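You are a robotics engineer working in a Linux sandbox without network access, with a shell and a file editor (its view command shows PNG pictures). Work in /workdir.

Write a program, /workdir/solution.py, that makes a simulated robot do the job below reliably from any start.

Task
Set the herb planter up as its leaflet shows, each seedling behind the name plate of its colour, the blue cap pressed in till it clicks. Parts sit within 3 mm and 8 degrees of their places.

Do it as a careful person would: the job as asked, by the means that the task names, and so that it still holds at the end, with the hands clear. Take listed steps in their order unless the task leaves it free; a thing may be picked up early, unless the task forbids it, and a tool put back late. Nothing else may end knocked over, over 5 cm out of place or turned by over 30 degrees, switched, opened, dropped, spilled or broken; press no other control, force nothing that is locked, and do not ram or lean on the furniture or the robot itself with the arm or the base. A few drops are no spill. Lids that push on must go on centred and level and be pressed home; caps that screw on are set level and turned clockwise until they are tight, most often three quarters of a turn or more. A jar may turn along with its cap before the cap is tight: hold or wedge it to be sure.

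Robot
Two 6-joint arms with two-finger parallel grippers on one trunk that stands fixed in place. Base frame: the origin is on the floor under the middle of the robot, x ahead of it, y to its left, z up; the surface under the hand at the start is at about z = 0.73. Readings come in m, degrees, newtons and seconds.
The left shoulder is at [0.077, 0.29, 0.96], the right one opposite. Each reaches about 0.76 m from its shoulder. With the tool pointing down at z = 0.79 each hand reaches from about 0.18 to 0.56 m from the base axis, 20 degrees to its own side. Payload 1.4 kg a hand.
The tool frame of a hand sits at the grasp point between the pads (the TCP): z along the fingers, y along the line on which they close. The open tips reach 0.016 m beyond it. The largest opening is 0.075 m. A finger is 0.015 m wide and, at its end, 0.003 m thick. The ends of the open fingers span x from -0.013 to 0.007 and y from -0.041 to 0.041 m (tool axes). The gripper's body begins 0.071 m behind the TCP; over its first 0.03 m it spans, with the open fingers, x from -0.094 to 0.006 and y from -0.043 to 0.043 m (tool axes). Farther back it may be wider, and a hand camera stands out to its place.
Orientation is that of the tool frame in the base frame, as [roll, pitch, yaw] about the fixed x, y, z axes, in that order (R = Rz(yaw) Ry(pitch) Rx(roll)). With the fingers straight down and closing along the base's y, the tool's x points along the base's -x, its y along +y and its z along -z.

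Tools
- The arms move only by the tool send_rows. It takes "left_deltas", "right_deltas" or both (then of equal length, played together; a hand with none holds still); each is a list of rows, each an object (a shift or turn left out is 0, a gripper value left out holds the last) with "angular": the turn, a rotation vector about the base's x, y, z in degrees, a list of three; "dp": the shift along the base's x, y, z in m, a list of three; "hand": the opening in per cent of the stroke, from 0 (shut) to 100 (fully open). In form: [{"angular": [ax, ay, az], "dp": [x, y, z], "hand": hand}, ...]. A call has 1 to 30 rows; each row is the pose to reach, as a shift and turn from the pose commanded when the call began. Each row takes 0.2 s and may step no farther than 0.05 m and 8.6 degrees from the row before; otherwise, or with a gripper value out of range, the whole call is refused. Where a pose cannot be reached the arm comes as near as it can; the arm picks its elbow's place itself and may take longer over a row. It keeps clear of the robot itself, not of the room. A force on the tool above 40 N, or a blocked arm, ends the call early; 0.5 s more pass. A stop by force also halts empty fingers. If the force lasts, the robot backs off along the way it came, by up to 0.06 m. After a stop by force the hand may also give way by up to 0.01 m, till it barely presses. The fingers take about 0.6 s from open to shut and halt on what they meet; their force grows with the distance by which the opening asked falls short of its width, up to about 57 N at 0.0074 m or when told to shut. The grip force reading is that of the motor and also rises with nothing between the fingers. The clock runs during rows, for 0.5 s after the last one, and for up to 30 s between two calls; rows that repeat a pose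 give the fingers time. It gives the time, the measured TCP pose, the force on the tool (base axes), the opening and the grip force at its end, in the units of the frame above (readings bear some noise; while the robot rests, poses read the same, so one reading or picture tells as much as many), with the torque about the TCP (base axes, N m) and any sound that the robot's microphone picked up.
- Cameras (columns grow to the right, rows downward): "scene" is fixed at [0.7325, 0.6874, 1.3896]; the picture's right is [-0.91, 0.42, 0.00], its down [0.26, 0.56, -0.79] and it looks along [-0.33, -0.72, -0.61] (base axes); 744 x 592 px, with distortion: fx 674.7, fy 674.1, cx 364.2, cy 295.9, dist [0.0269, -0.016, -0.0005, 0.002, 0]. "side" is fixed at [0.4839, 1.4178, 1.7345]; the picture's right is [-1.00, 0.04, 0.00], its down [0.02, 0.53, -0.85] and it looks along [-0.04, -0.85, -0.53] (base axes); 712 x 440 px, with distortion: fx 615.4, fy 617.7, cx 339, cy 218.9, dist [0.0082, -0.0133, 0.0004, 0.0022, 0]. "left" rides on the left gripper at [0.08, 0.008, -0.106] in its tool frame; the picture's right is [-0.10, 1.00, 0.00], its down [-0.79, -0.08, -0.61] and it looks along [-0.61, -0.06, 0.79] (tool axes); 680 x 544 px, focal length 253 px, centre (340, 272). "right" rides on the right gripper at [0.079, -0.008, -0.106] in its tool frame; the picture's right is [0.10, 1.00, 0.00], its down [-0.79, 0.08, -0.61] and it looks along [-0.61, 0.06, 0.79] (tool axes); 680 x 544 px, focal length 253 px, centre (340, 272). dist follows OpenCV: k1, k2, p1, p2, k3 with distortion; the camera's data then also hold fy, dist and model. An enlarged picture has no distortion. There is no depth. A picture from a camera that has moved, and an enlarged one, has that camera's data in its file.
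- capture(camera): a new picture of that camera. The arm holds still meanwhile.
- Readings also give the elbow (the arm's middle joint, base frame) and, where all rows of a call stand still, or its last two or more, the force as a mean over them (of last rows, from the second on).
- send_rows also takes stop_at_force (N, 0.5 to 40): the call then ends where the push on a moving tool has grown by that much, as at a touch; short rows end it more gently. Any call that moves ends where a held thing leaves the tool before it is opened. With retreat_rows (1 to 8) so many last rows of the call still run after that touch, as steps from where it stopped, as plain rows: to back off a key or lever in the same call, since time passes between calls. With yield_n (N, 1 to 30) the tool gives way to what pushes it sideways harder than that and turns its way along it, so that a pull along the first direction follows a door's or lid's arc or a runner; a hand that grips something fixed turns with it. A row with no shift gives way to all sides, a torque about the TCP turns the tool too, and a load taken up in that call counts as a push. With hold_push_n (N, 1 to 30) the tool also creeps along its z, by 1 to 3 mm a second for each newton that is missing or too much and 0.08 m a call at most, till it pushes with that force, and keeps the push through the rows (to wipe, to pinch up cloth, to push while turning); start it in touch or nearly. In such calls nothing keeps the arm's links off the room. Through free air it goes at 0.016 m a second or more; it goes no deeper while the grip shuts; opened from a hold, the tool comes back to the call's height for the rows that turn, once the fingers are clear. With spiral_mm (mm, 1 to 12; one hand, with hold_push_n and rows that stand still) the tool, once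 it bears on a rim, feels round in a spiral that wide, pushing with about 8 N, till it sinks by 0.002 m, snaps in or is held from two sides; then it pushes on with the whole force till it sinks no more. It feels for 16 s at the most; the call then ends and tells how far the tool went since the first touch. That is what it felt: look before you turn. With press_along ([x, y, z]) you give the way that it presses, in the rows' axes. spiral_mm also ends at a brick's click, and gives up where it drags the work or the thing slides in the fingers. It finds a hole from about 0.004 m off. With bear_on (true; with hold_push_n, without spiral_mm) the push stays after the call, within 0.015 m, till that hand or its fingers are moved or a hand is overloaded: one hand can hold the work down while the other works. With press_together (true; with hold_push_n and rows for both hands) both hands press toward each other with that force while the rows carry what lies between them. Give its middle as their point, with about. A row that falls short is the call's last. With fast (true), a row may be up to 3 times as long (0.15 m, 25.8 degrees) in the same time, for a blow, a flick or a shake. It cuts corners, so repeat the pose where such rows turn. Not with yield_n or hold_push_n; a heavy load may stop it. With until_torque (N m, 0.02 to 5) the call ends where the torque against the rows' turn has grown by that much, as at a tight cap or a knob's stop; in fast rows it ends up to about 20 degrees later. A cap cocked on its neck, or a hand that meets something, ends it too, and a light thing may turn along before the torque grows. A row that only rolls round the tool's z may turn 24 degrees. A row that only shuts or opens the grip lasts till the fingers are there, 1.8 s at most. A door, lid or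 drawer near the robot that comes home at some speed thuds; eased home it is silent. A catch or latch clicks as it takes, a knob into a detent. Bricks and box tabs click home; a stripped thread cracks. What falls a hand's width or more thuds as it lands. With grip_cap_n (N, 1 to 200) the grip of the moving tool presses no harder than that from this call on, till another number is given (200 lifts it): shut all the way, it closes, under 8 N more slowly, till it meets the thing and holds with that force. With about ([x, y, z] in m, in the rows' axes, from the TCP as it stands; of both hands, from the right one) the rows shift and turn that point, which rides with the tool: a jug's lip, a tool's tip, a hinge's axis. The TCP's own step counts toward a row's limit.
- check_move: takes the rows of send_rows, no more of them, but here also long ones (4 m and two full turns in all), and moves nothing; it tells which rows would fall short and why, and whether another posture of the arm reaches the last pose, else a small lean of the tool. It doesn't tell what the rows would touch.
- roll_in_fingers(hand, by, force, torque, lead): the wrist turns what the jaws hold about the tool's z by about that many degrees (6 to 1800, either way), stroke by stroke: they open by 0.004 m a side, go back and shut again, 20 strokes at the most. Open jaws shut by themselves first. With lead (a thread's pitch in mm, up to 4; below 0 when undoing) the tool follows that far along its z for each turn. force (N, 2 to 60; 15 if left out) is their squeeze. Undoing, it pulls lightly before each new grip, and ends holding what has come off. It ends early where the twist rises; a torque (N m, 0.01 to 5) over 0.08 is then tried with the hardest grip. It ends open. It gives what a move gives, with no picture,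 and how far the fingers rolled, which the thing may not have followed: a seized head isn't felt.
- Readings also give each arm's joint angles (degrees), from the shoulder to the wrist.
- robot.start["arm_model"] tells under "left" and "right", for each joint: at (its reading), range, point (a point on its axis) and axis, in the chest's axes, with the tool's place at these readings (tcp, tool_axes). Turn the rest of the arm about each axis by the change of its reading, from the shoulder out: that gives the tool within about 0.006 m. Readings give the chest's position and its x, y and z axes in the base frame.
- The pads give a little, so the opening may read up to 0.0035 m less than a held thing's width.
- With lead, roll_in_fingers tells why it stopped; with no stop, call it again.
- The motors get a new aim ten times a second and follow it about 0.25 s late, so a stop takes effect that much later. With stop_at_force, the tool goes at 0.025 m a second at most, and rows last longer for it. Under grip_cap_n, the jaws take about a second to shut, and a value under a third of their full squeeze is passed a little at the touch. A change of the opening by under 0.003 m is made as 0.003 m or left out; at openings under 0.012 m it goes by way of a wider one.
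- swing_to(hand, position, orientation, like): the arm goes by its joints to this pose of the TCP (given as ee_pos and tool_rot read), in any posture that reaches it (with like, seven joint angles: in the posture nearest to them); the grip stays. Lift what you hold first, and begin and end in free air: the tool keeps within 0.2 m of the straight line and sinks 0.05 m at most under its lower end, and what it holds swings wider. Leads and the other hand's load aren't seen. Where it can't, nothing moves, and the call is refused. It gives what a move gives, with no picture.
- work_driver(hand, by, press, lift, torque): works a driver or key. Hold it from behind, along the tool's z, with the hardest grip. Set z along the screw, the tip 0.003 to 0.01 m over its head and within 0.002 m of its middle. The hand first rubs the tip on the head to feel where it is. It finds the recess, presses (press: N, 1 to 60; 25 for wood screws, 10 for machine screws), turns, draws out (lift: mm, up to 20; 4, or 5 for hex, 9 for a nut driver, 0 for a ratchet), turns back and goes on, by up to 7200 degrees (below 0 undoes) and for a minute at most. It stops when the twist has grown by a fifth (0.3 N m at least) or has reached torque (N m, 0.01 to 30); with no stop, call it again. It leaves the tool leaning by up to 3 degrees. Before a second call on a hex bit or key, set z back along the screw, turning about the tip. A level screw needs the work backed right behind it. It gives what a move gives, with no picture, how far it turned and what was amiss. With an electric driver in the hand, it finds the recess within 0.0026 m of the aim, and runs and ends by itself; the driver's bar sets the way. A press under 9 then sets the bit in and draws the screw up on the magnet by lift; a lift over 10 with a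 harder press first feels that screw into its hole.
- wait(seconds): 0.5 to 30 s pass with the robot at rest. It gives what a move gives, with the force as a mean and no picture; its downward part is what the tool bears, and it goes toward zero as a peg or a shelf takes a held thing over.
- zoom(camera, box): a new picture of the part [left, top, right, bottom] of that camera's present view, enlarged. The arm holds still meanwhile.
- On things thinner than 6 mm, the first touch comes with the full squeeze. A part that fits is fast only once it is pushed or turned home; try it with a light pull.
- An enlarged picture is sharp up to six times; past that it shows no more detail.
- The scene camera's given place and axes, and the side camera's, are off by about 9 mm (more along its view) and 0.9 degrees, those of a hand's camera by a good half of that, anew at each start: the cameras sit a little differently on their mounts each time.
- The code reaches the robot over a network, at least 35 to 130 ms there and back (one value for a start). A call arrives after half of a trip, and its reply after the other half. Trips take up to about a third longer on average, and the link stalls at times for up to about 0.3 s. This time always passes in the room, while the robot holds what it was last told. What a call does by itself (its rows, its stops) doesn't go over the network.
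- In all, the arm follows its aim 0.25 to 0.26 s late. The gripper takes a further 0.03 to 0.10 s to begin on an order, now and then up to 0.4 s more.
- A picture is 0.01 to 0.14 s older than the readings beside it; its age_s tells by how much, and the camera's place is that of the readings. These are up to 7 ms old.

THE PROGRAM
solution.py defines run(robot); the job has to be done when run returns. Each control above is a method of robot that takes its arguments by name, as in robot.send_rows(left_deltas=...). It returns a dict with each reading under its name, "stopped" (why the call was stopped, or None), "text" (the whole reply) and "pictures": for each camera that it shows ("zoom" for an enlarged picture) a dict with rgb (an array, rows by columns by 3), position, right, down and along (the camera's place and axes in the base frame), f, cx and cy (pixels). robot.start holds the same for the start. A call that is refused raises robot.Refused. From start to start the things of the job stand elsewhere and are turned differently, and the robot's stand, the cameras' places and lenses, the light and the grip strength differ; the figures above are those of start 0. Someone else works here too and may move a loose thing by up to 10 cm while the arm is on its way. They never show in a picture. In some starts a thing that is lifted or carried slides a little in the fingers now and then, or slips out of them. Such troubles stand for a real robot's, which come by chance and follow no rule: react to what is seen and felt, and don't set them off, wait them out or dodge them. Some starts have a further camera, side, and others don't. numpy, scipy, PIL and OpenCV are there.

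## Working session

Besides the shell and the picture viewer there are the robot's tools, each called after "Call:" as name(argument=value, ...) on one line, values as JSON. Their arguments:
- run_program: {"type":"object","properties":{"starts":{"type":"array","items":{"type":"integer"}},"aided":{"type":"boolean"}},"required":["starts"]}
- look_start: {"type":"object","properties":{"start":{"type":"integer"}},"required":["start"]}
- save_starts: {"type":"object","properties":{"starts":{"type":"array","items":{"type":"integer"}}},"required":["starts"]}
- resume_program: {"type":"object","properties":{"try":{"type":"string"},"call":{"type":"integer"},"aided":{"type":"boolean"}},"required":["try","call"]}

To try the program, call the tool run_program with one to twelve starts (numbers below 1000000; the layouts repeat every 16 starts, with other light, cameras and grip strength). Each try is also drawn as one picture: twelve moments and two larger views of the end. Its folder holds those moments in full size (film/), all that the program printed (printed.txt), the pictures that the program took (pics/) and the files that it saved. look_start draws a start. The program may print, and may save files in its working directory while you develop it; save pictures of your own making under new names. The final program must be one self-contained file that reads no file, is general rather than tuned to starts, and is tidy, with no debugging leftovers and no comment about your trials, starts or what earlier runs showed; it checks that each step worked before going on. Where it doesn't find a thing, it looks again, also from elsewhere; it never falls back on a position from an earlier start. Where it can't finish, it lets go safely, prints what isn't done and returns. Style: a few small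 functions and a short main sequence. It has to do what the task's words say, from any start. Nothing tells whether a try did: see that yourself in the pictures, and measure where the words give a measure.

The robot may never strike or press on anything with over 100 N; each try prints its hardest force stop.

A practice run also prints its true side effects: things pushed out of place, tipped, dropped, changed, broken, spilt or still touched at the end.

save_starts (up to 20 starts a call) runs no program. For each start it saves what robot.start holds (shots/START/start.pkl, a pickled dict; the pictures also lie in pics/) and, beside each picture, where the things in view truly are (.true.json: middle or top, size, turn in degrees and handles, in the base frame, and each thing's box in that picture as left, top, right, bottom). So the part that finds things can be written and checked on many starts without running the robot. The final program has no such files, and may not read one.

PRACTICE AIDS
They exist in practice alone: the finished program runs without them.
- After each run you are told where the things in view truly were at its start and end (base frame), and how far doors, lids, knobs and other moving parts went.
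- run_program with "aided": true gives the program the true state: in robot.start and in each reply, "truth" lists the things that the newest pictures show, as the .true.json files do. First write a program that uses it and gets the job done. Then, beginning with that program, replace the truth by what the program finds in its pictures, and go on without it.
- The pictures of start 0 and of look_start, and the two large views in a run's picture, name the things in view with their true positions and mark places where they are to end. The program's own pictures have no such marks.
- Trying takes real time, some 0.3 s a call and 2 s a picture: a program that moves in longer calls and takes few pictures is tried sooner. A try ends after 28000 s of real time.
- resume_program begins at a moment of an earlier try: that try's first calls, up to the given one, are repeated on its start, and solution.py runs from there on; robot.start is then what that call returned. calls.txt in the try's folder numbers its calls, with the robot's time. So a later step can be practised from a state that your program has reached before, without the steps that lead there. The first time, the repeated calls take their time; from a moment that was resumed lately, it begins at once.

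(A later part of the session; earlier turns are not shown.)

```bash
cd /workdir; ls runs | tail -20; ls dev; wc -l dev/*.py; ls runs/052_start213 | head -80
```

```text
044_start182
044_start183
044_start184
044_start188
044_start191
045_start197
045_start205
045_start207
046_start205
047_start205
048_start205
049_start207
050_start207
051_start207
052_start198
052_start199
052_start200
052_start213
052_start221
052_start223
__pycache__
base.py
dbg.py
devlog.py
exp.py
exp_main.py
geo.py
head.txt
lab.py
p1_shapes.py
p2_fit.py
p3_reach.py
p4_arm.py
p5_find.py
p6_job.py
trials.txt
vis.py
   33 dev/base.py
   23 dev/dbg.py
   59 dev/devlog.py
   17 dev/exp.py
   12 dev/exp_main.py
   83 dev/geo.py
   15 dev/lab.py
  250 dev/p1_shapes.py
  312 dev/p2_fit.py
  158 dev/p3_reach.py
  265 dev/p4_arm.py
  164 dev/p5_find.py
  443 dev/p6_job.py
   98 dev/vis.py
 1932 total
calls.txt
cp151.pkl
cp18.pkl
cp207.pkl
cp252.pkl
cp348.pkl
cp373.pkl
cp477.pkl
cp520.pkl
cp560.pkl
cp602.pkl
cp645.pkl
cp686.pkl
cp93.pkl
film
film.png
log.txt
o001.jpg
o002.jpg
o003.jpg
o004.jpg
o005.jpg
o006.jpg
o007.jpg
o008.jpg
o009.jpg
o010.jpg
o011.jpg
o012.jpg
o013.jpg
o014.jpg
o015.jpg
o016.jpg
o017.jpg
o018.jpg
o019.jpg
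o020.jpg
o021.jpg
o022.jpg
o023.jpg
o024.jpg
o025.jpg
o026.jpg
o027.jpg
o028.jpg
o029.jpg
o030.jpg
o031.jpg
o032.jpg
o033.jpg
o034.jpg
o035.jpg
o036.jpg
o037.jpg
o038.jpg
o039.jpg
o040.jpg
o041.jpg
o042.jpg
o043.jpg
o044.jpg
o045.jpg
o046.jpg
o047.jpg
o048.jpg
o049.jpg
o050.jpg
o051.jpg
o052.jpg
o053.jpg
o054.jpg
o055.jpg
o056.jpg
o057.jpg
o058.jpg
o059.jpg
o060.jpg
o061.jpg
o062.jpg
o063.jpg
```

```bash
cd /workdir; cat dev/p6_job.py
```

```text
from p5_find import *
# ---------------------------------------------------------------- picking and placing

DOWN = [0, 0, -1]
SQUEEZE = {PLATE: 60, LID: 60, CAP: 60, STICK: 45, CUP: 15, POT: 15}  # newtons
# Where the lid lies to draw a part along its x: with its end hole round a seedling, or on a cup with two pegs behind it.
CATCHES = {POT: [pose((-CUP_X[0], 0, 8))], CUP: [pose((99, 0, 35), turn(0, 0, spin)) for spin in (0, 180)]}
# How far a part that sits in its seat may seem to be off: sideways, in height and in degrees.
SEATED = {PLATE: (5, 2.5, 5), LID: (5, 2, 1.5), CAP: (2.5, 2.2, 6), STICK: (3, 3, 7), CUP: (3.5, 3.5, 7), POT: (4.5, 4.5, 7)}


def facing(T, part, hint):
    """Of the poses that the part's symmetry makes equal to T, the one nearest to the hint."""
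    R = T[:3, :3].T @ hint[:3, :3]
    spin = np.degrees(np.arctan2(R[1, 0] - R[0, 1], R[0, 0] + R[1, 1]))
    return T @ pose(R=turn(0, 0, {LID: 0, PLATE: 180 * round(spin / 180)}.get(part.shape, spin)))


def misfit(part, T):
    """The shift and turn of the part from the pose T."""
    return untwist(inv(facing(T, part, part.world)) @ part.world)


def confirm(views, body, things, trouble):
    """The body has to show in a view; the lid in most, as its row of holes also fits partly where it is not."""
    count, least = (4, .75) if body.shape is LID else (1, .55)
    if showing(views, body, things, count) < least:
        raise Trouble(f"the {body.name} {trouble}")


def squared(T):
    """Where a flat part at this pose in the tool frame ends up when the fingers close on its faces."""
    R = turn(*np.degrees(np.cross(T[:3, 1], (0, np.sign(T[1, 1]), 0))))
    return pose(R @ T[:3, 3] * (1, 0, 1), R @ T[:3, :3])


def approach(arm, part, G, opening, bodies):
    """Bring the open hand to the pose G in the part's frame, by sight. Returns whether it got there."""
    planned = part.world
    arm.travel(raised(planned @ G, 45), bodies, opening=opening)
    for attempt in range(4):
        views = arm.look(part, (part.world @ G)[:3, 3])
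        off = difference(part.world @ G, arm.hand.T)[0]
        log("pick", len(views), showing(views, part, arm.things), np.r_[difference(part.world @ G, arm.hand.T)], arm.offset)  #dbg
        if attempt == 0:
            confirm(views, part, arm.things, "is not where it was")
        if norm(misfit(part, planned)[:3]) > 12:
            raise Trouble(f"the {part.name} has been moved")
        if attempt == 3 or norm(off) < 2.5 or attempt and off[2] > 9:
            return norm(off) < 7
        arm.settle(part.world @ G)


def grasp(arm, part, grip, G, bodies):
    """Take hold of the part with the tool at the pose G in its frame."""
    planned = part.world
    if approach(arm, part, G, grip.opening, bodies):
        arm.fingers(0, grip_cap_n=SQUEEZE[part.shape])
    if not -5 < arm.gap - grip.width < 4 or arm.gap < 1.5:
        arm.shunned.append(part.world @ G)
        raise Trouble(f"the fingers missed the {part.name}")
    part.attach(Body(np.eye(4), parent=arm.hand, slack=CLOSING * freedom(part)))
    part.T = squared(part.T) if part.shape is PLATE else part.T
    part.slack, arm.held, arm.held_gap, arm.source = np.zeros(6), part, arm.gap, planned
    view = arm.view(arm.hand.T[:3, 3], 160)
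    fit([(view, part)], arm.things, (12, 7, 4, 3, 2), [part.parent])
    log("held", arm.gap, agreement([view], part, arm.things), untwist(part.parent.T))  #dbg
    part.parent.slack = PINCH * freedom(part)


def holding(arm, T):
    """The tool pose that puts the held part at the pose T."""
    return facing(T, arm.held, arm.meant) @ inv(arm.held.world) @ arm.hand.T


def hover(arm, target, holder, bodies, within):
    """Bring the held part to the pose that target() gives, by sight."""
    arm.travel(holding(arm, raised(target(), 15)), bodies)
    for attempt in range(5):
        views = arm.look(holder, target()[:3, 3], helped=True)
        off = untwist(inv(target()) @ arm.held.world)
        log("hover", off, holder and agreement(views, holder, arm.things), np.array([100 * agreement([v], arm.held, arm.things) for v in views]).round(), untwist(arm.held.parent.T))  #dbg
        confirm(views, arm.held, arm.things, "sits askew in the fingers")
        if holder:
            confirm(views, holder, arm.things, "is not where it was")
        if attempt == 4 or norm(off[:2] / within) < 1 + attempt / 4 and abs(off[2]) < 4:
            break
        arm.settle(holding(arm, target()))


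def press(arm, force, rows=6, **options):
    """Push the held part down with this force. Returns whether something was heard to click."""
    reply = arm.send([arm.hand.T] * rows, hold_push_n=force, press_along=DOWN, **options)
    log("press", force, options, misfit(arm.held, arm.goal()) if arm.held else "", reply[arm.name + "_wrist_force"], brief(reply))  #dbg
    return any(line.startswith("heard") and ("snap" in line or "click" in line) for line in reply["text"].splitlines())


def leaning(end, inset, height, tilt):
    """A plate's pose in its seat's frame, with its corner at this end lowest, so far from its place and so high."""
    corner = pose((end * PLATE.hi[0], 0, 0))
    return corner @ pose((-end * inset, 0, height), turn(0, end * tilt, 0)) @ inv(corner)


def slot_in(arm, goal, holder, bodies):
    """A plate goes in by one corner, is moved against that end of its slot and is then let down the rest of the way.

    The corner comes down a little in front of the slot and is nudged back until it drops in.
    """
    def corner(end):
        return put(inv(goal()) @ facing(arm.held.world, arm.held, goal()), np.array([end * PLATE.hi[0], 0, 0]))

    def tool(end, *way, across=0):
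        return holding(arm, goal() @ pose((0, across, 0)) @ leaning(end, *way))

    tools = np.array([tool(end, 3.5, 6, 8) for end in (1, -1)])
    unseen = np.array([1, -1]) * (goal()[:3, 0] @ tools[0, :3, 0]) < 0
    end = (1, -1)[(pose_costs(tools, arm, arm.gap, [b for b in bodies if b is not arm.held]) + 3 * unseen).argmin()]
    front = -np.sign(goal()[:3, 1] @ holder.world[:3, 1])
    hover(arm, lambda: goal() @ pose((0, .9 * front, 0)) @ leaning(end, 3.5, 13.5, 8), holder, bodies, np.array([2, .9]))
    arm.move(raised(arm.hand.T, 4.5 - corner(end)[2]), 4)
    log("slid down", end, corner(end) * (end, front, 1), unseen[int(end < 0)])  #dbg
    for nudge in (2.5, 3.5, 4.5):
        if corner(end)[2] > 5.5 and (front * corner(end)[1] > 0 or corner(end)[2] < 7):
            arm.move(tool(end, 3.5, 4, 8, across=corner(end)[1] - front * nudge), 2)
            log("slid nudge", nudge, corner(end) * (end, front, 1))  #dbg
    if corner(end)[2] > 5.5:
        return False
    across = corner(end)[1]
    for _ in range(3):
        if end * corner(end)[0] < PLATE.hi[0] + 1:
            arm.move(tool(end, -2.5, 5, 8, across=across), 2.5)
            log("slid on", corner(end) * (end, 1, 1), corner(-end) * (end, 1, 1))  #dbg
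    for _ in range(4):
        if corner(-end)[2] > 7:
            arm.move(tool(end, -3, -1, 6.5, across=across), 2.5)
            log("slid in", corner(end) * (end, 1, 1), corner(-end) * (end, 1, 1))  #dbg
    if corner(-end)[2] > 7.5 or not lower(arm, goal):
        return False
    views = arm.look(holder, goal()[:3, 3], helped=True)
    log("slid seen", corner(end) * (end, front, 1), corner(-end) * (end, front, 1), np.array([100 * agreement([v], arm.held, arm.things) for v in views]).round(), untwist(arm.held.parent.T))  #dbg
    return max(corner(end)[2], corner(-end)[2]) < 5


def feel_in(arm, goal, holder, bodies):
    """A part with little play is let down lightly; if it stays on the rim, it feels round for its seat.

    The cap is then pressed until it clicks.
    """
    depth = DEPTH[arm.held.shape]
    hover(arm, lambda: raised(goal(), depth + 4), holder, bodies, .8)
    clicked = press(arm, 4, 8)
    if not clicked and misfit(arm.held, goal())[2] > depth - 4:
        clicked = press(arm, 6, spiral_mm=4)
    if misfit(arm.held, goal())[2] > depth - 3:
        return False
    return arm.held.shape is not CAP or clicked or any(press(arm, force) for force in (14, 22, 30))


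def lower(arm, goal):
    """Let the held part down onto its place, or until the fingers are about to touch what is there."""
    T, fingers = holding(arm, goal()), Hand(arm.gap + 12).fingers
    near = [b for b in arm.things if b is not arm.held]
    heights = np.arange(0, 20.)
    room = clearances(puts(np.array([raised(T, dz) for dz in heights]), fingers), near).min(1)
    T = raised(T, heights[np.argmax(room > 2)])
    for _ in range(3):
        shift, spin = difference(T, arm.hand.T)
        if abs(shift[2]) > 2.5 or norm(spin) > 4:
            arm.move(T, 8)
    log("lower", heights[np.argmax(room > 2)], np.r_[difference(T, arm.hand.T)])  #dbg
    return arm.hand.T[2, 3] < T[2, 3] + 8


def let_go(arm, T, holder):
    """Open the fingers and draw the hand up. The part is then taken to lie at the pose T on the holder."""
    part, arm.held = arm.held, None
    arm.fingers(arm.gap + 12)
    part.T, part.parent, part.slack = T, None, table_slack(part.shape)
    part.attach(holder)
    arm.move(raised(arm.hand.T, 45))


def drag(arm, part, catch, pull, bodies):
    """Lower the held lid to its catch on a far part, draw that along the table and lift the lid off it again."""
    def lid(lift=0):
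        return raised(part.world @ catch, lift)

    clear = part.shape.hi[2] - catch[2, 3] + 10
    hover(arm, lambda: lid(clear), part, bodies, 1.5)
    arm.move(holding(arm, lid()), 10)
    for _ in range(3):
        arm.creep(holding(arm, lid()))
        arm.look(part, part.world[:3, 3], helped=True)
        off = put(inv(part.world) @ arm.held.world @ inv(catch), np.zeros(3))
        log("noose", off, misfit(arm.held, lid()), untwist(arm.held.parent.T))  #dbg
        if norm(off[:2]) < 6 and off[2] < 3.5:
            arm.move(holding(arm, pose(pull + 7 * pull / norm(pull)) @ lid(4)), 10)
            part.T, part.slack = pose(pull) @ part.T, table_slack(part.shape, 5)
            arm.look(part, part.world[:3, 3], helped=True)
            log("pulled", misfit(arm.held, lid()), untwist(arm.held.parent.T))  #dbg
            arm.move(holding(arm, lid(4)), 5)
            log("centred", misfit(arm.held, lid()))  #dbg
            break
    arm.move(holding(arm, lid(clear + 10)), 10)
    confirm(arm.look(part, part.world[:3, 3], helped=True), part, arm.things, "is not where it was drawn to")
    log("drawn", part.T[:3, 3])  #dbg


def put_back(arm, bodies):
    """Set the held part down where it was taken from."""
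    arm.meant = arm.source
    hover(arm, lambda: raised(arm.source, 14), None, bodies, 1)
    press(arm, 3, 12)
    let_go(arm, arm.source, None)


def place(arm, T, holder, bodies, final):
    """Put the held part at the pose T, in its seat on the holder or at a rest."""
    part, seat, arm.meant = arm.held, inv(holder.world) @ T if holder else T, T
    goal = (lambda: holder.world @ seat) if holder else (lambda: seat)
    arm.goal = goal  #dbg
    if final and PLAY[part.shape] < 2:
        way_in = slot_in if part.shape is PLATE else feel_in
        if not any(way_in(arm, goal, holder, bodies) for _ in range(4)):
            raise Trouble(f"the {part.name} does not go in")
    else:
        hover(arm, lambda: raised(goal(), DEPTH[part.shape] + 5 if final else 12), holder, bodies, 1.5 if final else 4)
    if not lower(arm, goal):
        raise Trouble(f"the {part.name} is caught on something")
    let_go(arm, goal(), holder)
    part.slack = seat_slack(part.shape) if final else part.slack
    views = arm.look(part, part.world[:3, 3], helped=True)
    log("placed", np.array([100 * agreement([v], part, arm.things) for v in views]).round(), misfit(part, goal()))  #dbg
    if showing(views, part, arm.things) < .75:
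        raise Trouble(f"the {part.name} does not show clearly where it was put")
    part.slack = np.minimum(part.slack, SETTLED) if final else part.slack


# ---------------------------------------------------------------- the job

CHEST = Body(np.eye(4), Block((0, -420, 806), (168, 420, 854)))
TRUNK = Body(np.eye(4), Block((0, -420, 700), (144, 420, 854)))
# Where the left hand waits and looks from, as x, y, z, heading and lean; the right one does so opposite.
LOOKOUTS = [(335, 320, 1030, -45, 36), (470, 270, 1010, -70, 30), (290, 190, 1000, -15, 30)]


class Job:
    def __init__(self, robot):
        self.kit = new_kit()
        self.steps = [[self.kit[name] for name in step] for step in LEAFLET]
        self.things, self.walls, self.troubled = [], [CHEST, TRUNK], True
        self.free_depth = 200  # how far behind the trough the table is known to be free
        self.arms = [Arm(robot, side, self.things) for side in ("left", "right")]
        self.eyes = [Eye(robot, name, self.things) for name in ("scene", "side") if name in robot.start["pictures"]] + self.arms
        for eye in self.eyes:
            eye.hiders = [CHEST] + [arm.hand for arm in self.arms]
        for arm in self.arms:
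            arm.helpers = [eye for eye in self.eyes if eye is not arm]
            arm.calibrate()

    def bodies(self, arm=None):
        return self.things + self.walls + [other.hand for other in self.arms if arm and other is not arm]

    def park(self, arm, lookout=LOOKOUTS[0]):
        x, y, z, heading, lean = np.array(lookout) * (1, np.sign(arm.shoulder[1]), 1, np.sign(arm.shoulder[1]), 1)
        T = pose((x, y, z), turn(0, 0, heading) @ turn(0, 180 - lean, 0))
        if norm(difference(T, arm.hand.T)[0]) > 40:
            arm.travel(T, self.bodies(arm))

    def make_room(self, arm):
        """Park the other arm. Returns what this one has to keep clear of."""
        self.park(self.arms[arm is self.arms[0]])
        return self.bodies(arm)

    def survey(self):
        """Look over the whole table, from further places while a thing is missing."""
        for lookout, span in zip(LOOKOUTS, (850, 1100, 1400)):
            for arm in self.arms:
                self.park(arm, lookout)
            take_stock([(eye, eye.view(MIDDLE, span)) for eye in self.eyes], self.kit, self.things)
            if len(self.things) == len(self.kit):
                break
        if self.kit["trough"] in self.things:
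            self.walls = [CHEST, TRUNK, self.leaflet()]

    def leaflet(self):
        """A wall that keeps the hands off the leaflet, which leans back behind all parts."""
        T = self.kit["trough"].world
        back = max(put(inv(T) @ b.world, grid(*zip(b.shape.lo, b.shape.hi)))[:, 1].max() for b in self.things)
        self.free_depth = max(self.free_depth, back + 15)
        return Body(T @ pose((0, self.free_depth, 0), turn(-35, 0, 0)), Block((-300, 0, 0), (300, 20, 400)))

    def seated(self, part):
        if part not in self.things or part.holder not in self.things or part.held:
            return False
        off = misfit(part, part.home)
        return all(np.less((norm(off[:2]), abs(off[2]), norm(off[3:])), SEATED[part.shape]))

    def free_spots(self, reach, *gone):
        """Places on the table, among the things, with room for a cup or a seedling. The roomiest come first."""
        hull = cv2.convexHull(np.float32([b.world[:2, 3] for b in self.things]))
        spots = np.array([p for p in grid(range(230, 760, 20), range(-350, 351, 20), [TABLE])
                          if cv2.pointPolygonTest(hull, tuple(p[:2]), True) > -10 and distance(p, self.arms) < reach])
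        others = [b for b in self.things if b not in gone]
        room = clearances(spots[:, None] + grid([0], [0], (10, 40)), others, 90)[:, 1:].min(1)
        return [spots[k] for k in np.argsort(-room) if room[k] > 48]

    def rests(self, part):
        """Free poses where the part may be put down for a new grip, each with what it then lies on."""
        trough, found = self.kit["trough"], []
        if part.shape is LID:
            return [(trough.world @ pose((0, 0, RIM_Z - DEPTH[LID]), turn(0, 0, side * spin)), trough)
                    for side in (1, -1) for spin in (40, 65, 90, 115, 140)]
        for spot in self.free_spots(620, part) if part.shape not in (PLATE, STICK) else ():
            if all(norm(T[:3, 3] - spot) > 70 for T, _ in found):
                found.append((pose(spot), None))
        return found[:8]

    def pick_cost(self, part, T):
        """How awkward it is to take the part from the pose T once all other parts are in place."""
        seats = {}
        for b in self.kit.values():
            seats[b] = Body(b.seat, b.shape, seats[b.holder]) if b.holder and b is not part else b
        return grip_costs(part, T, self.arms, [seats.get(b, b) for b in self.bodies()])[0].min()

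    def too_far(self, part):
        return part.shape in CATCHES and distance(part.world[:3, 3], self.arms) > 680 and self.pick_cost(part, part.world) > 8

    def plan_drag(self, far):
        """A pose of the lid that catches a far part, a pull that brings this within reach, and the lid's grip costs."""
        def costs_at(poses):
            return np.array([grip_costs(lid, T, self.arms, self.bodies())[0] for T in poses])

        lid, here = self.kit["lid"], far.world[:3, 3]
        poses = np.array([pose(here, turn(0, 0, spin)) @ catch for spin in range(0, 360, 12) for catch in CATCHES[far.shape]])
        pulls = [(self.pick_cost(far, pose(spot)) + norm(spot - here) / 50, spot - here)
                 for spot in self.free_spots(710, far, lid) if 30 < norm(spot - here) < 200]
        resting = costs_at([T for T, _ in self.rests(lid)]).min(0)
        for _, pull in sorted([entry for entry in pulls if entry[0] < 11], key=lambda entry: entry[0])[:20]:
            way = np.array([pose(share * pull) for share in np.linspace(0, 1, 9)])
            swept = np.hstack([puts(shift @ poses, LID.skin) for shift in way])
            fine = clearances(swept, [b for b in self.bodies() if b not in (lid, far)])[:, 1:].min(1) > 12
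            fine &= (far.shape is POT) | ((poses[:, :2, 3] - here[:2]) @ pull[:2] > 92 * norm(pull))
            options = [(T, pull, resting + costs_at(way[::4] @ T).sum(0)) for T in poses[fine]]
            if any(costs.min() < 30 for _, _, costs in options):
                return min(options, key=lambda option: option[2].min())

    def take_up(self, part):
        """Pick the part up for the move to its seat, or to a rest from where it can be taken there.

        Before the lid goes on, it is taken to any cup or seedling that is too far for the fingers.
        """
        goal, holder, onward = facing(part.home, part, part.world), part.holder, 0
        for far in filter(self.too_far, self.things if part.shape is LID and part.troubles < 5 else ()):
            if found := self.plan_drag(far):
                holder, (goal, self.pull, onward) = far, found
                log("noose for", far.name, self.pull, onward.min(), [arm.lack for arm in self.arms])  #dbg
                break
        rests = self.rests(part)
        move = next_move(part, goal, [T for T, _ in rests], self.arms, self.bodies(), onward)
        if not move:
            raise Trouble(f"the {part.name} is out of reach")
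        arm, grip, G, stop, G_end = move
        log(part.name, arm.name, "final" if stop is goal else "rest", "width", grip.width, "depth", grip.depth, arm.stance(part.world @ G), arm.stance(stop @ G_end))  #dbg
        on = holder if stop is goal else next(b for T, b in rests if T is stop)
        self.plan = arm, (inv(on.world) if on else np.eye(4)) @ stop @ G_end @ inv(G), on, stop is goal
        grasp(arm, part, grip, G, self.make_room(arm))
        arm.move(raised(arm.hand.T, 45))

    def rake(self, arm, catch, far):
        """Draw a far part nearer with the held lid, which is then to rest on the trough."""
        rests, arm.meant = self.rests(arm.held), far.world @ catch
        costs = pose_costs(np.array([holding(arm, T) for T, _ in rests]), arm, arm.gap + 12, self.bodies(arm))
        T, trough = rests[costs.argmin()]
        self.plan = arm, inv(trough.world) @ T, trough, False
        drag(arm, far, catch, self.pull, self.bodies(arm))

    def carry(self, part):
        """Move the part to its seat, or a stage nearer to it."""
        for body in (part, part.holder):
            if body not in self.things:
                raise Trouble(f"the {body.name} is not to be seen")
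        if not part.held:
            self.take_up(part)
        if self.plan[2] and self.plan[2].shape in CATCHES:
            self.rake(*self.plan[:3])
        arm, T, on, final = self.plan
        place(arm, on.world @ T if on else T, on, self.bodies(arm), final)

    def recover(self):
        """Get the hands clear and look at everything anew."""
        for arm in self.arms:
            if not arm.held and arm.gap < 70:
                arm.fingers(arm.gap + 12)
            if arm.hand.T[2, 3] < TABLE + 150:
                arm.move(raised(arm.hand.T, 40))
        self.survey()

    def turn_of(self, part):
        """Within a step, a held part comes first, then those that gave least trouble, and of these the nearest."""
        return not part.held, part.troubles // 2, distance(part.world[:3, 3], self.arms) if part in self.things else np.inf

    def complete(self, step):
        """Seat the parts of one step, looking again where something goes wrong. Returns whether all are seated."""
        part = step[0]
        for _ in range(7 + 3 * len(step)):
            try:
                if self.troubled:
                    self.recover()
                self.troubled = False
                if all(map(self.seated, step)):
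                    break
                part = min((part for part in step if not self.seated(part)), key=self.turn_of)
                checkpoint(self, part.name)  #dbg
                self.carry(part)
            except Trouble as trouble:
                log("TROUBLE", trouble)  #dbg
                print(f"Looking again, as {trouble}.")
                self.troubled, part.troubles = True, part.troubles + 1
        return all(map(self.seated, step))

    def finish(self):
        """Put back what a hand still holds, get the hands clear and tell how things stand."""
        try:
            for arm in self.arms:
                if arm.held:
                    put_back(arm, self.bodies(arm))
            self.survey()
        except Trouble as trouble:
            print(f"No last look, as {trouble}.")
        log("end", *[f"{part.name} {misfit(part, part.home)}" for step in self.steps for part in step if part in self.things and part.holder in self.things])  #dbg
        undone = [part.name for step in self.steps for part in step if not self.seated(part)]
        print("Not seen in place: " + ", ".join(undone) + "." if undone else "The planter is set up.")


def run(robot):
    job = Job(robot)
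    main(job)  #dbg
def main(job):  #dbg
    for step in job.steps:
        if not job.complete(step):
            break
    job.finish()
```

```bash
cd /workdir; cat dev/p4_arm.py dev/p5_find.py
```

```text
from p3_reach import *
from devlog import *  #dbg
# ---------------------------------------------------------------- moving and looking with an arm

# How a part may shift in the fingers: as they close, as a rule and at worst.
CLOSING, PINCH, SLIDE = np.array([(.2, 2, .2, 2, .3, 2), (1, .5, 1, 1, 2, 1), (3, .5, 5, 2, 10, 2)])


class Trouble(Exception):
    """A step did not work out."""


def freedom(part):
    """A plate stays flat between the fingers."""
    return np.array([1, .1, 1, 0, 1, 0]) if part.shape is PLATE else 1


def blend(A, B, n=12):
    """Poses along the straight way from A to B."""
    s = np.linspace(0, 1, n)[:, None]
    path = twists(np.c_[A[:3, 3] + s * (B - A)[:3, 3], s * angles(B[:3, :3] @ A[:3, :3].T)])
    path[:, :3, :3] = path[:, :3, :3] @ A[:3, :3]
    return path


def difference(A, B):
    """The shift and the turn, in base axes, that take the pose A to the pose B."""
    return (B[..., :3, 3] - A[:3, 3],
            Rotation.from_matrix(B[..., :3, :3] @ A[:3, :3].T).as_rotvec(degrees=True))


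def paced(path, step):
    """Poses of the path, one for each row, that start and end gently and are at most a step apart."""
    gaps = [max(norm(shift) / step, norm(spin) / 7) for shift, spin in map(difference, path, path[1:])]
    way, picked, at = np.r_[0, np.cumsum(gaps)] + np.arange(len(path)) * 1e-9, [], 0
    while at < way[-1] - 1e-6 or not picked:
        at = min(way[-1], at + min(1, .3 + .6 * at, .15 + .5 * (way[-1] - at)))
        k = min(np.interp(at, way, range(len(path))), len(path) - 1.000001)
        picked.append(blend(path[int(k)], path[int(k) + 1], 101)[round(100 * (k % 1))])
    return np.array(picked)


class Eye:
    """A camera. Its mover is the body that a fit shifts to set the camera's place right; doubt says by how many mm."""
    SLACK = np.array([1, 1, 1.5, .1, .1, .1])

    def __init__(self, robot, name, things):
        self.robot, self.name, self.things = robot, name, things
        self.camera = self.mover = Body(camera_pose(robot.start["pictures"][name]))
        self.wide, self.hiders, self.doubt = View(robot.start["pictures"][name], self.camera), [], 6

    def picture(self, box):
        if box:
            return self.robot.zoom(camera=self.name, box=box)["pictures"]["zoom"]
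        return self.robot.capture(camera=self.name)["pictures"][self.name]

    def view(self, point=None, span=None):
        """A new picture: the whole view, or an enlarged one that shows so many mm round the point."""
        self.mover.slack = self.doubt * self.SLACK
        if point is None:
            self.wide = View(self.picture(None), self.camera, self.hiders)
            return self.wide
        size, depth = self.wide.size, max(put(inv(self.camera.world), point)[2], 30)
        half = size / 2 * np.clip(span * self.wide.f / depth / size[0], 1 / 6, 1)
        middle = np.clip(self.wide.project(point) + .5, half, size - half)
        box = [float(v) for v in (*(middle - half), *(middle + half))]
        return View(self.picture(box), self.camera, self.hiders, self.wide.white)

    def register(self, view, spread=1, others=(), insist=False):
        """Set the camera's place right by the known things, and by the held one in other cameras' views.

        Returns whether the pictures then agree with them. If they do not, the best try is kept only where insisted on.
        """
        pairs, T, tries = [(view, b) for b in self.things if not b.held], self.mover.T, []
        pairs += [(other, b) for other in others for b in self.things if self.mover in b.chain()]
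        for attempt in (1, 1.7, .5):
            self.mover.T, self.mover.slack = T, self.SLACK * self.doubt * spread * attempt
            search(pairs, self.mover, self.things)
            with keeping(pairs, self.mover):
                fit(pairs, self.things, (5, 3, 2))
                scores = np.array([agreement([v], b, self.things) for v, b in pairs])
            good = (scores > .6).sum() >= np.clip((scores >= 0).sum() / 2, 1, 4)
            tries.append((good + np.nansum(scores ** 2), self.mover.T))
            log("register", self.name, good, (100 * scores[scores >= 0]).round(), untwist(inv(T) @ self.mover.T), quiet=good and attempt == 1)  #dbg
            if good:
                break
        self.mover.T, self.mover.slack = best_of(tries) if good or insist else T, self.SLACK * self.doubt
        return good

    def trust(self):
        """Keep what a fit has found out about the camera's place."""
        self.doubt = .3


class Arm(Eye):
    """One arm. Its hand's true stance is the one its motors read plus an offset, which each look sets right."""
    SLACK = np.array([1, 1, 1, .33, .33, .33])

    def __init__(self, robot, side, things):
        super().__init__(robot, side, things)
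        self.shoulder = np.array([60, 300 if side == "left" else -300, 960.])
        self.hand = self.mover = Body(None)
        self.offset, self.read, self.still, self.held = np.zeros(6), None, True, None
        self.helpers, self.shunned = [], []  # the other eyes; tool poses where a grip has failed
        self.radial_offsets, self.lack = [], 0  # an arm that stops short of its readings lacks twice that at full stretch
        self.note(robot.start)
        self.camera.attach(self.hand)
        self.mount = self.camera.T

    def stance(self, T):
        return stance_of(T, self.shoulder) - self.offset

    def poses(self, stances):
        return poses_of(np.array(stances) + self.offset, self.shoulder)

    def note(self, reply):
        """Take in the readings of a reply."""
        R = Rotation.from_euler("xyz", reply[self.name + "_tool_rot"], degrees=True).as_matrix()
        read = pose(1000 * np.array(reply[self.name + "_ee_pos"]), R)
        shift, spin = difference(read if self.read is None else self.read, read)
        self.doubt = min(max(self.doubt, 4), self.doubt + norm(shift) / 70 + norm(spin) / 20)
        self.read, self.gap = read, 1000 * reply[self.name + "_finger_gap"]
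        self.hand.T, self.hand.shape = self.poses([stance_of(read, self.shoulder)])[0], Hand(self.gap)

    def trust(self):
        self.offset, self.doubt = stance_of(self.hand.T, self.shoulder) - stance_of(self.read, self.shoulder), .7
        self.radial_offsets.append(self.offset[1])
        self.lack = max(0, -2 * np.median(self.radial_offsets))

    def send(self, poses, opening=None, **options):
        """Play these tool poses as the rows of one call."""
        shifts, spins = difference(self.read, poses_of(within_reach(self.stance(np.array(poses)), 3), self.shoulder))
        rows = [{"dp": list(np.round(shift / 1000, 6)), "angular": list(np.round(spin, 3))} for shift, spin in zip(shifts, spins)]
        if opening is not None:
            rows = [{**row, "hand": float(np.clip(opening / .75, 0, 100))} for row in rows]
        try:
            reply = self.robot.send_rows(**{self.name + "_deltas": rows}, **options)
        except self.robot.Refused as refusal:
            raise Trouble(f"a move was refused ({refusal})")
        self.note(reply)
        odd(reply, options)  #dbg
        self.still = False
        if self.held and (self.gap < self.held_gap / 2 or "left the tool" in str(reply["stopped"])):
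            part, self.held = self.held, None
            part.attach(None)
            self.things.remove(part)
            raise Trouble(f"the {part.name} slipped out of the fingers")
        return reply

    def follow(self, path, step=35, **options):
        poses = paced(path, step)
        for _ in range(12):
            reply = self.send(poses[:30], **options)
            shift, spin = difference(poses[:30][-1], self.hand.T)
            if reply["stopped"] or norm(shift) > 40 or norm(spin) > 15:
                break
            if len(poses) <= 30:
                return
            poses = paced(np.array([self.hand.T, *poses[30:]]), step)
        raise Trouble("the arm did not get where it was sent")

    def move(self, T, step=15, **options):
        self.follow(blend(self.hand.T, T), step, **options)

    def creep(self, T):
        """Go to a near pose slowly, and again while the hand comes to rest off it."""
        for _ in range(3):
            if norm(difference(T, self.hand.T)[0]) > 2:
                self.move(T, 5)
                log("creep", np.r_[difference(T, self.hand.T)])  #dbg

    def run_up(self, T):
        """A pose a little above and beside this one. Coming from there, every joint's friction acts the same way."""
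        return self.poses([self.stance(T) + (.6, 1, 11, 0, 1.7, 2.4)])[0]

    def settle(self, T, **options):
        """Come down to a near pose by way of its run-up."""
        via = self.run_up(T)
        return self.send([*paced(blend(self.hand.T, via), 20), via, *blend(via, T, 9)[[3, 6, 7, 8]]], **options)

    def fingers(self, opening, **options):
        return self.send([self.hand.T] * 2, opening, **options)

    def route(self, T, bodies):
        """The lowest clear way up, round the trunk and down to the pose."""
        points = np.vstack([self.hand.shape.skin] + ([put(self.held.T, self.held.shape.skin)] if self.held else []))
        ends, best = np.array([self.hand.T, T]), None
        for height in np.arange(ends[:, 2, 3].min(), TABLE + 300, 15):
            start, end = self.stance(ends)
            tops = self.stance(np.array([raised(E, max(height - E[2, 3], 0)) for E in ends]))
            stances = np.vstack([np.linspace(a, b, n, endpoint=False) for a, b, n in
                                 ((start, tops[0], 6), (*tops, 40), (tops[1], end, 6))])
            path = np.vstack([self.poses(within_reach(stances, min(20, *leeway(np.array([start, end]))[0]))), [T]])
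            room = clearances(puts(path[6:47], points), [b for b in bodies if b is not self.held]).min()
            if not best or room > best[0] + 1:
                best = room, path
            if room > 18:
                break
        return best[1]

    def travel(self, T, bodies, **options):
        self.follow(np.vstack([self.route(self.run_up(T), bodies), [T]]), **options)

    def view(self, point=None, span=None):
        """As for any camera, once the arm has come to rest."""
        for _ in range(8):
            if not self.still:
                before = self.read
                self.note(self.robot.wait(seconds=.5))
                self.still = norm(difference(before, self.read)[0]) < .35
                log("moving", np.r_[difference(before, self.read)], quiet=self.still)  #dbg
        return super().view(point, span)

    def calibrate(self):
        """Find how the camera really sits on its mount, from the fingers' edges at two openings."""
        pairs, mount = [], Body(self.camera.T, slack=(3, 3, 6, .4, .4, .4))
        for opening in (26, 75):
            self.fingers(opening)
            pairs.append((View(self.picture([240., 190., 440., 350.]), mount), Body(np.eye(4), self.hand.shape)))
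        search(pairs, mount)
        fit(pairs)
        self.camera.T = mount.T

    def look(self, subject, focus, helped=False):
        """Take pictures, refit the hand and the subject to them and return them.

        The other cameras help where that is asked for, and where the hand's own does not show the subject. They also
        do where it shows nothing else, as a move of the subject would then pass for an error of the hand.
        """
        things, held = self.things, self.held
        helpers = [eye for eye in self.helpers * helped if eye.doubt <= 2 or eye.register(eye.view())]
        views = [self.view(), self.view(focus, 160)]
        if held and not agreement(views, held, things) > .7:
            refind(views, held, held.parent, SLIDE * freedom(held), things)
        for eye in helpers:
            eye.doubt = min(eye.doubt, 2)
            views.append(eye.view(focus, 260))
        believed, alone = self.hand.T, False
        if self.doubt > 2:
            self.register(views[0], 1, views[2:], insist=True)
            alone = not any(agreement(views[:1], b, things) > .5 for b in things if b is not subject and not b.held)
        self.hand.slack = min(self.doubt, 2) * self.SLACK
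        kept = None if helpers else [self.hand] + (subject.chain() if subject else [])
        if helpers and subject and subject.shape in (TROUGH, PLATE) and subject.chain()[-1].shape is TROUGH:
            realign(views, subject.chain()[-1], things)
        fit([(view, b) for view in views for b in things if not b.held], things, (7, 5, 3, 2, 2), kept)
        if subject and showing(views, subject, things) < (.9 if helpers else .7):
            refind(views, subject, subject, subject.slack, things)
        if held and showing(views, held, things) < .8:
            refind(views, held, held.parent, SLIDE * freedom(held), things)
        if held and helpers and showing(views[2:], held, things, 2) < .5:
            self.register(views[0], 2, views[2:])
        if subject and not helped and (alone or showing(views, subject, things) < (.75 if subject.shape is LID else .55)):
            log("help", alone)  #dbg
            self.hand.T = believed
            return self.look(subject, focus, helped=True)
        if subject and alone and 0 < showing(views[2:], subject, things, 1) < .5:
            snap(self, views)  #dbg
            self.hand.T = believed
            raise Trouble(f"the {subject.name} is not where it was")
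        fit([(view, b) for view in views for b in things], things, (3, 2, 2), kept)
        for eye in [self] + helpers:
            eye.trust()
        snap(self, views)  #dbg
        return views
from p4_arm import *
# ---------------------------------------------------------------- finding things on the table

HERBS = {"basil": "purple", "chives": "green", "thyme": "yellow"}
LEAFLET = [[f"{herb} plate" for herb in HERBS], ["lid"], ["cap"], ["dipstick"], ["cup 1", "cup 2", "cup 3"],
           [f"{herb} seedling" for herb in HERBS]]
# For each kind of part: how deep it goes into its seat and its play there.
DEPTH = {PLATE: 10, LID: 7.2, CAP: 6.7, STICK: 52, CUP: 35.8, POT: 40}
PLAY = {PLATE: .6, LID: 1, CAP: .3, STICK: .7, CUP: 2, POT: 2.3}
CUP_RIM_Z = LID_Z[1] + CUP.top - DEPTH[CUP]
SETTLED = np.array([1, 1, .5, .5, .5, 1])  # the slack of a part that has been seen in its seat
MIDDLE = np.array([470, 0, 750.])


class Thing(Body):
    """A thing of the kit. A part has a holder that it goes on, and its seat's mouth there."""

    def __init__(self, name, shape, colour, holder=None, mouth=None):
        super().__init__(None, shape, name=name, colour=colour)
        self.holder, self.seat, self.troubles = holder, holder and raised(pose(mouth), -DEPTH[shape]), 0

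    @property
    def home(self):
        return self.holder.world @ self.seat


def new_kit():
    """The things by name, in the order in which they are looked for."""
    trough = Thing("trough", TROUGH, "cream")
    lid = Thing("lid", LID, "wood", trough, (0, 0, RIM_Z))
    cups = [Thing(f"cup {k + 1}", CUP, "black", lid, (x, 0, LID_Z[1])) for k, x in enumerate(CUP_X)]
    things = [trough, lid, Thing("rack", RACK, "wood"), Thing("cap", CAP, "blue", lid, (CAP_X, 0, LID_Z[1])),
              Thing("dipstick", STICK, "red", lid, (STICK_X, 0, LID_Z[1])), Thing("dipstick block", STAND, "wood"), *cups,
              *[Thing(f"{herb} seedling", POT, HERBS[herb], lid, (x, 0, CUP_RIM_Z)) for herb, x in zip(HERBS, CUP_X)],
              *[Thing(f"{herb} plate", PLATE, HERBS[herb], trough, (x, SLOT_Y, SLOT_Z)) for herb, x in zip(HERBS, CUP_X)]]
    return {thing.name: thing for thing in things}


def table_slack(shape, shift=2):
    return shift * np.array([1, 1, 0, 0, 0, 0 if isinstance(shape, Lathe) else 70 / norm(shape.hi[:2] + 40)])


def seat_slack(shape):
    return np.array([1.5, .6, 3, 3, 7, 1] if shape is PLATE else [PLAY[shape]] * 2 + [3, 3, 3, 1])


def places(body, kit, known):
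    """Where such a thing can stand: rough poses, each with the shifts to try from it and their step."""
    rack, stick = kit["rack"], kit["dipstick"]
    if body.shape is PLATE:
        return [(raised(rack.world, 6), grid(range(-90, 91, 4), [0], [0]) @ rack.world[:3, :3].T, 4)] * (rack in known)
    if body.shape is STAND:
        return [(pose((*stick.world[:2, 3], TABLE), turn(0, 0, spin)), np.zeros((1, 3)), 4)
                for spin in range(0, 90, 10)] * (stick in known)
    spins, step = {TROUGH: (360, 9), LID: (360, 9), RACK: (180, 9)}.get(body.shape, (1, 4.5))
    shifts = grid(*[np.arange(-90, 90, step)] * 2, [0])
    middles = list(grid(range(220, 761, 180), range(-360, 361, 180), [TABLE + 6 * (body.shape is STICK)]))
    middles += [body.home[:3, 3]] if body.shape is LID and body.T is not None and body.holder in known else []
    return [(pose(middle, turn(0, 0, spin)), shifts, step) for middle in middles for spin in range(0, spins, 8)]


def scan(views, body, places, known):
    """The likeliest poses of the thing, from a coarse look at every place."""
    found = []
    for body.T, shifts, step in places:
        scores = []
        for view in views:
            back = inv(view.camera.world)
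            Q, kinds = marks(view, body, None, 60)
            level = int(np.clip(np.log2(step * view.f / norm(put(back, body.T[:3, 3]))) - .5, 0, 4))
            evidence = view.evidence((Q + (shifts @ back[:3, :3].T)[:, None]).astype(np.float32), kinds, level)
            scores.append(np.sqrt(evidence[:, kinds < 8].mean(1) * (evidence[:, kinds >= 8].mean(1) + .02)))
        score = np.mean(scores, 0)
        found += [(score[k], pose(shifts[k]) @ body.T) for k in np.argsort(-score)[:3000 // len(places)]]
    picked = []
    for _, T in sorted(found, key=lambda entry: -entry[0]):
        if len(picked) < 8 and all(norm(T[:3, 3] - U[:3, 3]) > 25 or T[:3, 0] @ U[:3, 0] < .9 for U in picked):
            picked += [] if taken(body, T, known) else [T]
    return picked


def rate(views, body, others):
    """The thing's certainty when each camera may give a little."""
    pairs = [(view, body) for view in views]
    with keeping(pairs):
        fit(pairs, others, (3, 2))
        return certainty(views, body, others)


def taken(body, T, known):
    """Whether the middle of the thing, at the pose T, would lie within another one."""
    middle = put(T, (body.shape.lo + body.shape.hi) / 2)
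    return any(box_dist(put(inv(b.world), middle), b.shape.lo, b.shape.hi) < 4
               for b in known if b.shape is not STICK and body not in b.chain())


def in_seat(views, part, known):
    """Whether the part shows at its seat. It is then left there, in the pose that fits best."""
    part.T, part.parent, part.slack = part.seat, part.holder, seat_slack(part.shape)
    refind(views, part, part, part.slack, known)
    part.slack = np.minimum(part.slack, SETTLED)
    log("seat", part.name, rate(views, part, known))  #dbg
    return rate(views, part, known) > .8


def find(views, body, kit, known):
    """Look for a thing at its seat and all over the table, and add it to the known ones if it is there."""
    if body.T is not None and body.holder in known and in_seat(views, body, known):
        return known.append(body)
    least = {POT: .84, TROUGH: .95}.get(body.shape, .7)  # jars can look much like pots, the leaflet's foot like a trough
    best, body.parent = (least, None), None
    tried = []  #dbg
    for body.T in scan(views, body, places(body, kit, known), known):
        body.slack = table_slack(body.shape, 6)
        search([(view, body) for view in views], body, known)
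        sure = rate(views, body, known)
        tried.append(f"{sure:.2f}@{body.T[0, 3]:.0f},{body.T[1, 3]:.0f}")  #dbg
        if sure > best[0] and not taken(body, body.T, known):
            best = sure, body.T
        if best[0] > max(.9, least + .1):
            break
    log("find", body.name, len(views), best[0], *tried)  #dbg
    if best[1] is not None:
        body.T, body.slack = best[1], table_slack(body.shape)
        known.append(body)


def adjust(views, known, anchors, shift=None):
    """Fit the cameras and all known things together. With a shift, things may move that far on the table."""
    slacks = {body: body.slack for body in known}
    for body in known:
        body.slack = table_slack(body.shape, shift) if shift else body.slack
    fit([(view, b) for view in views for b in known if not b.held], known, (4, 3, 3, 2, 2), anchors=anchors)
    for body, slack in slacks.items():
        body.slack = slack


def take_stock(sights, kit, known):
    """Bring the known things up to date from one new view of each eye."""
    first, anchors, views = not known, {eye.mover: eye.mover.T for eye, _ in sights}, []
    for eye, view in sights:
        if not known or eye.doubt <= 2 or eye.register(view, 1 + first):
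            views.append(view)
            adjust(views, known, anchors, 40 * first)
        for body in kit.values():
            if first and len(known) < 6 and body not in known and body.shape is not TROUGH:  # too faint for one view
                find(views, body, kit, known)
                adjust(views, known, anchors, 40)
    for body in [b for b in kit.values() if not b.held]:
        if body in known and not any(b.name and b not in known for b in body.chain()):
            least = .8 if body.shape in (TROUGH, LID) else .6  # long things also fit partly where they are not
            if certainty(views, body, known) < least + .1:
                refind(views, body, body, 2 * body.slack, known)
            if not certainty(views, body, known) < least:
                continue
        if body in known:
            log("lost", body.name, certainty(views, body, known))  #dbg
            known.remove(body)
        find(views, body, kit, known)
    adjust(views, known, anchors, 10 * first)
    for eye, view in sights:
        if view in views and known:
            eye.trust()
    snap(eye, views)  #dbg
```

```bash
cd /workdir; cat tmp/lg.sh; tmp/lg.sh runs/052_start213 "\] lid " 140 200 || true; cat runs/052_start213/printed.txt
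```

```text
#!/bin/bash
# usage: lg.sh run [from-pattern] [lines]
grep -v " find \|--- call\|refind\|moving\|register" /workdir/runs/$1/log.txt | sed -n "/${2:-.}/,\$p" | cut -c1-${4:-170} | head -${3:-50}
Looking again, as the lid sits askew in the fingers.
Looking again, as the lid does not show clearly where it was put.
Looking again, as the lid is not where it was.
Looking again, as the lid is not where it was.
Looking again, as the lid is not where it was.
Looking again, as the lid is not where it was.
Looking again, as the lid is not where it was.
Looking again, as the lid is not where it was.
Not seen in place: chives plate, lid, cap, dipstick, cup 1, cup 2, cup 3, basil seedling, chives seedling, thyme seedling.grep: /workdir/runs/runs/052_start213/log.txt: No such file or directory
```

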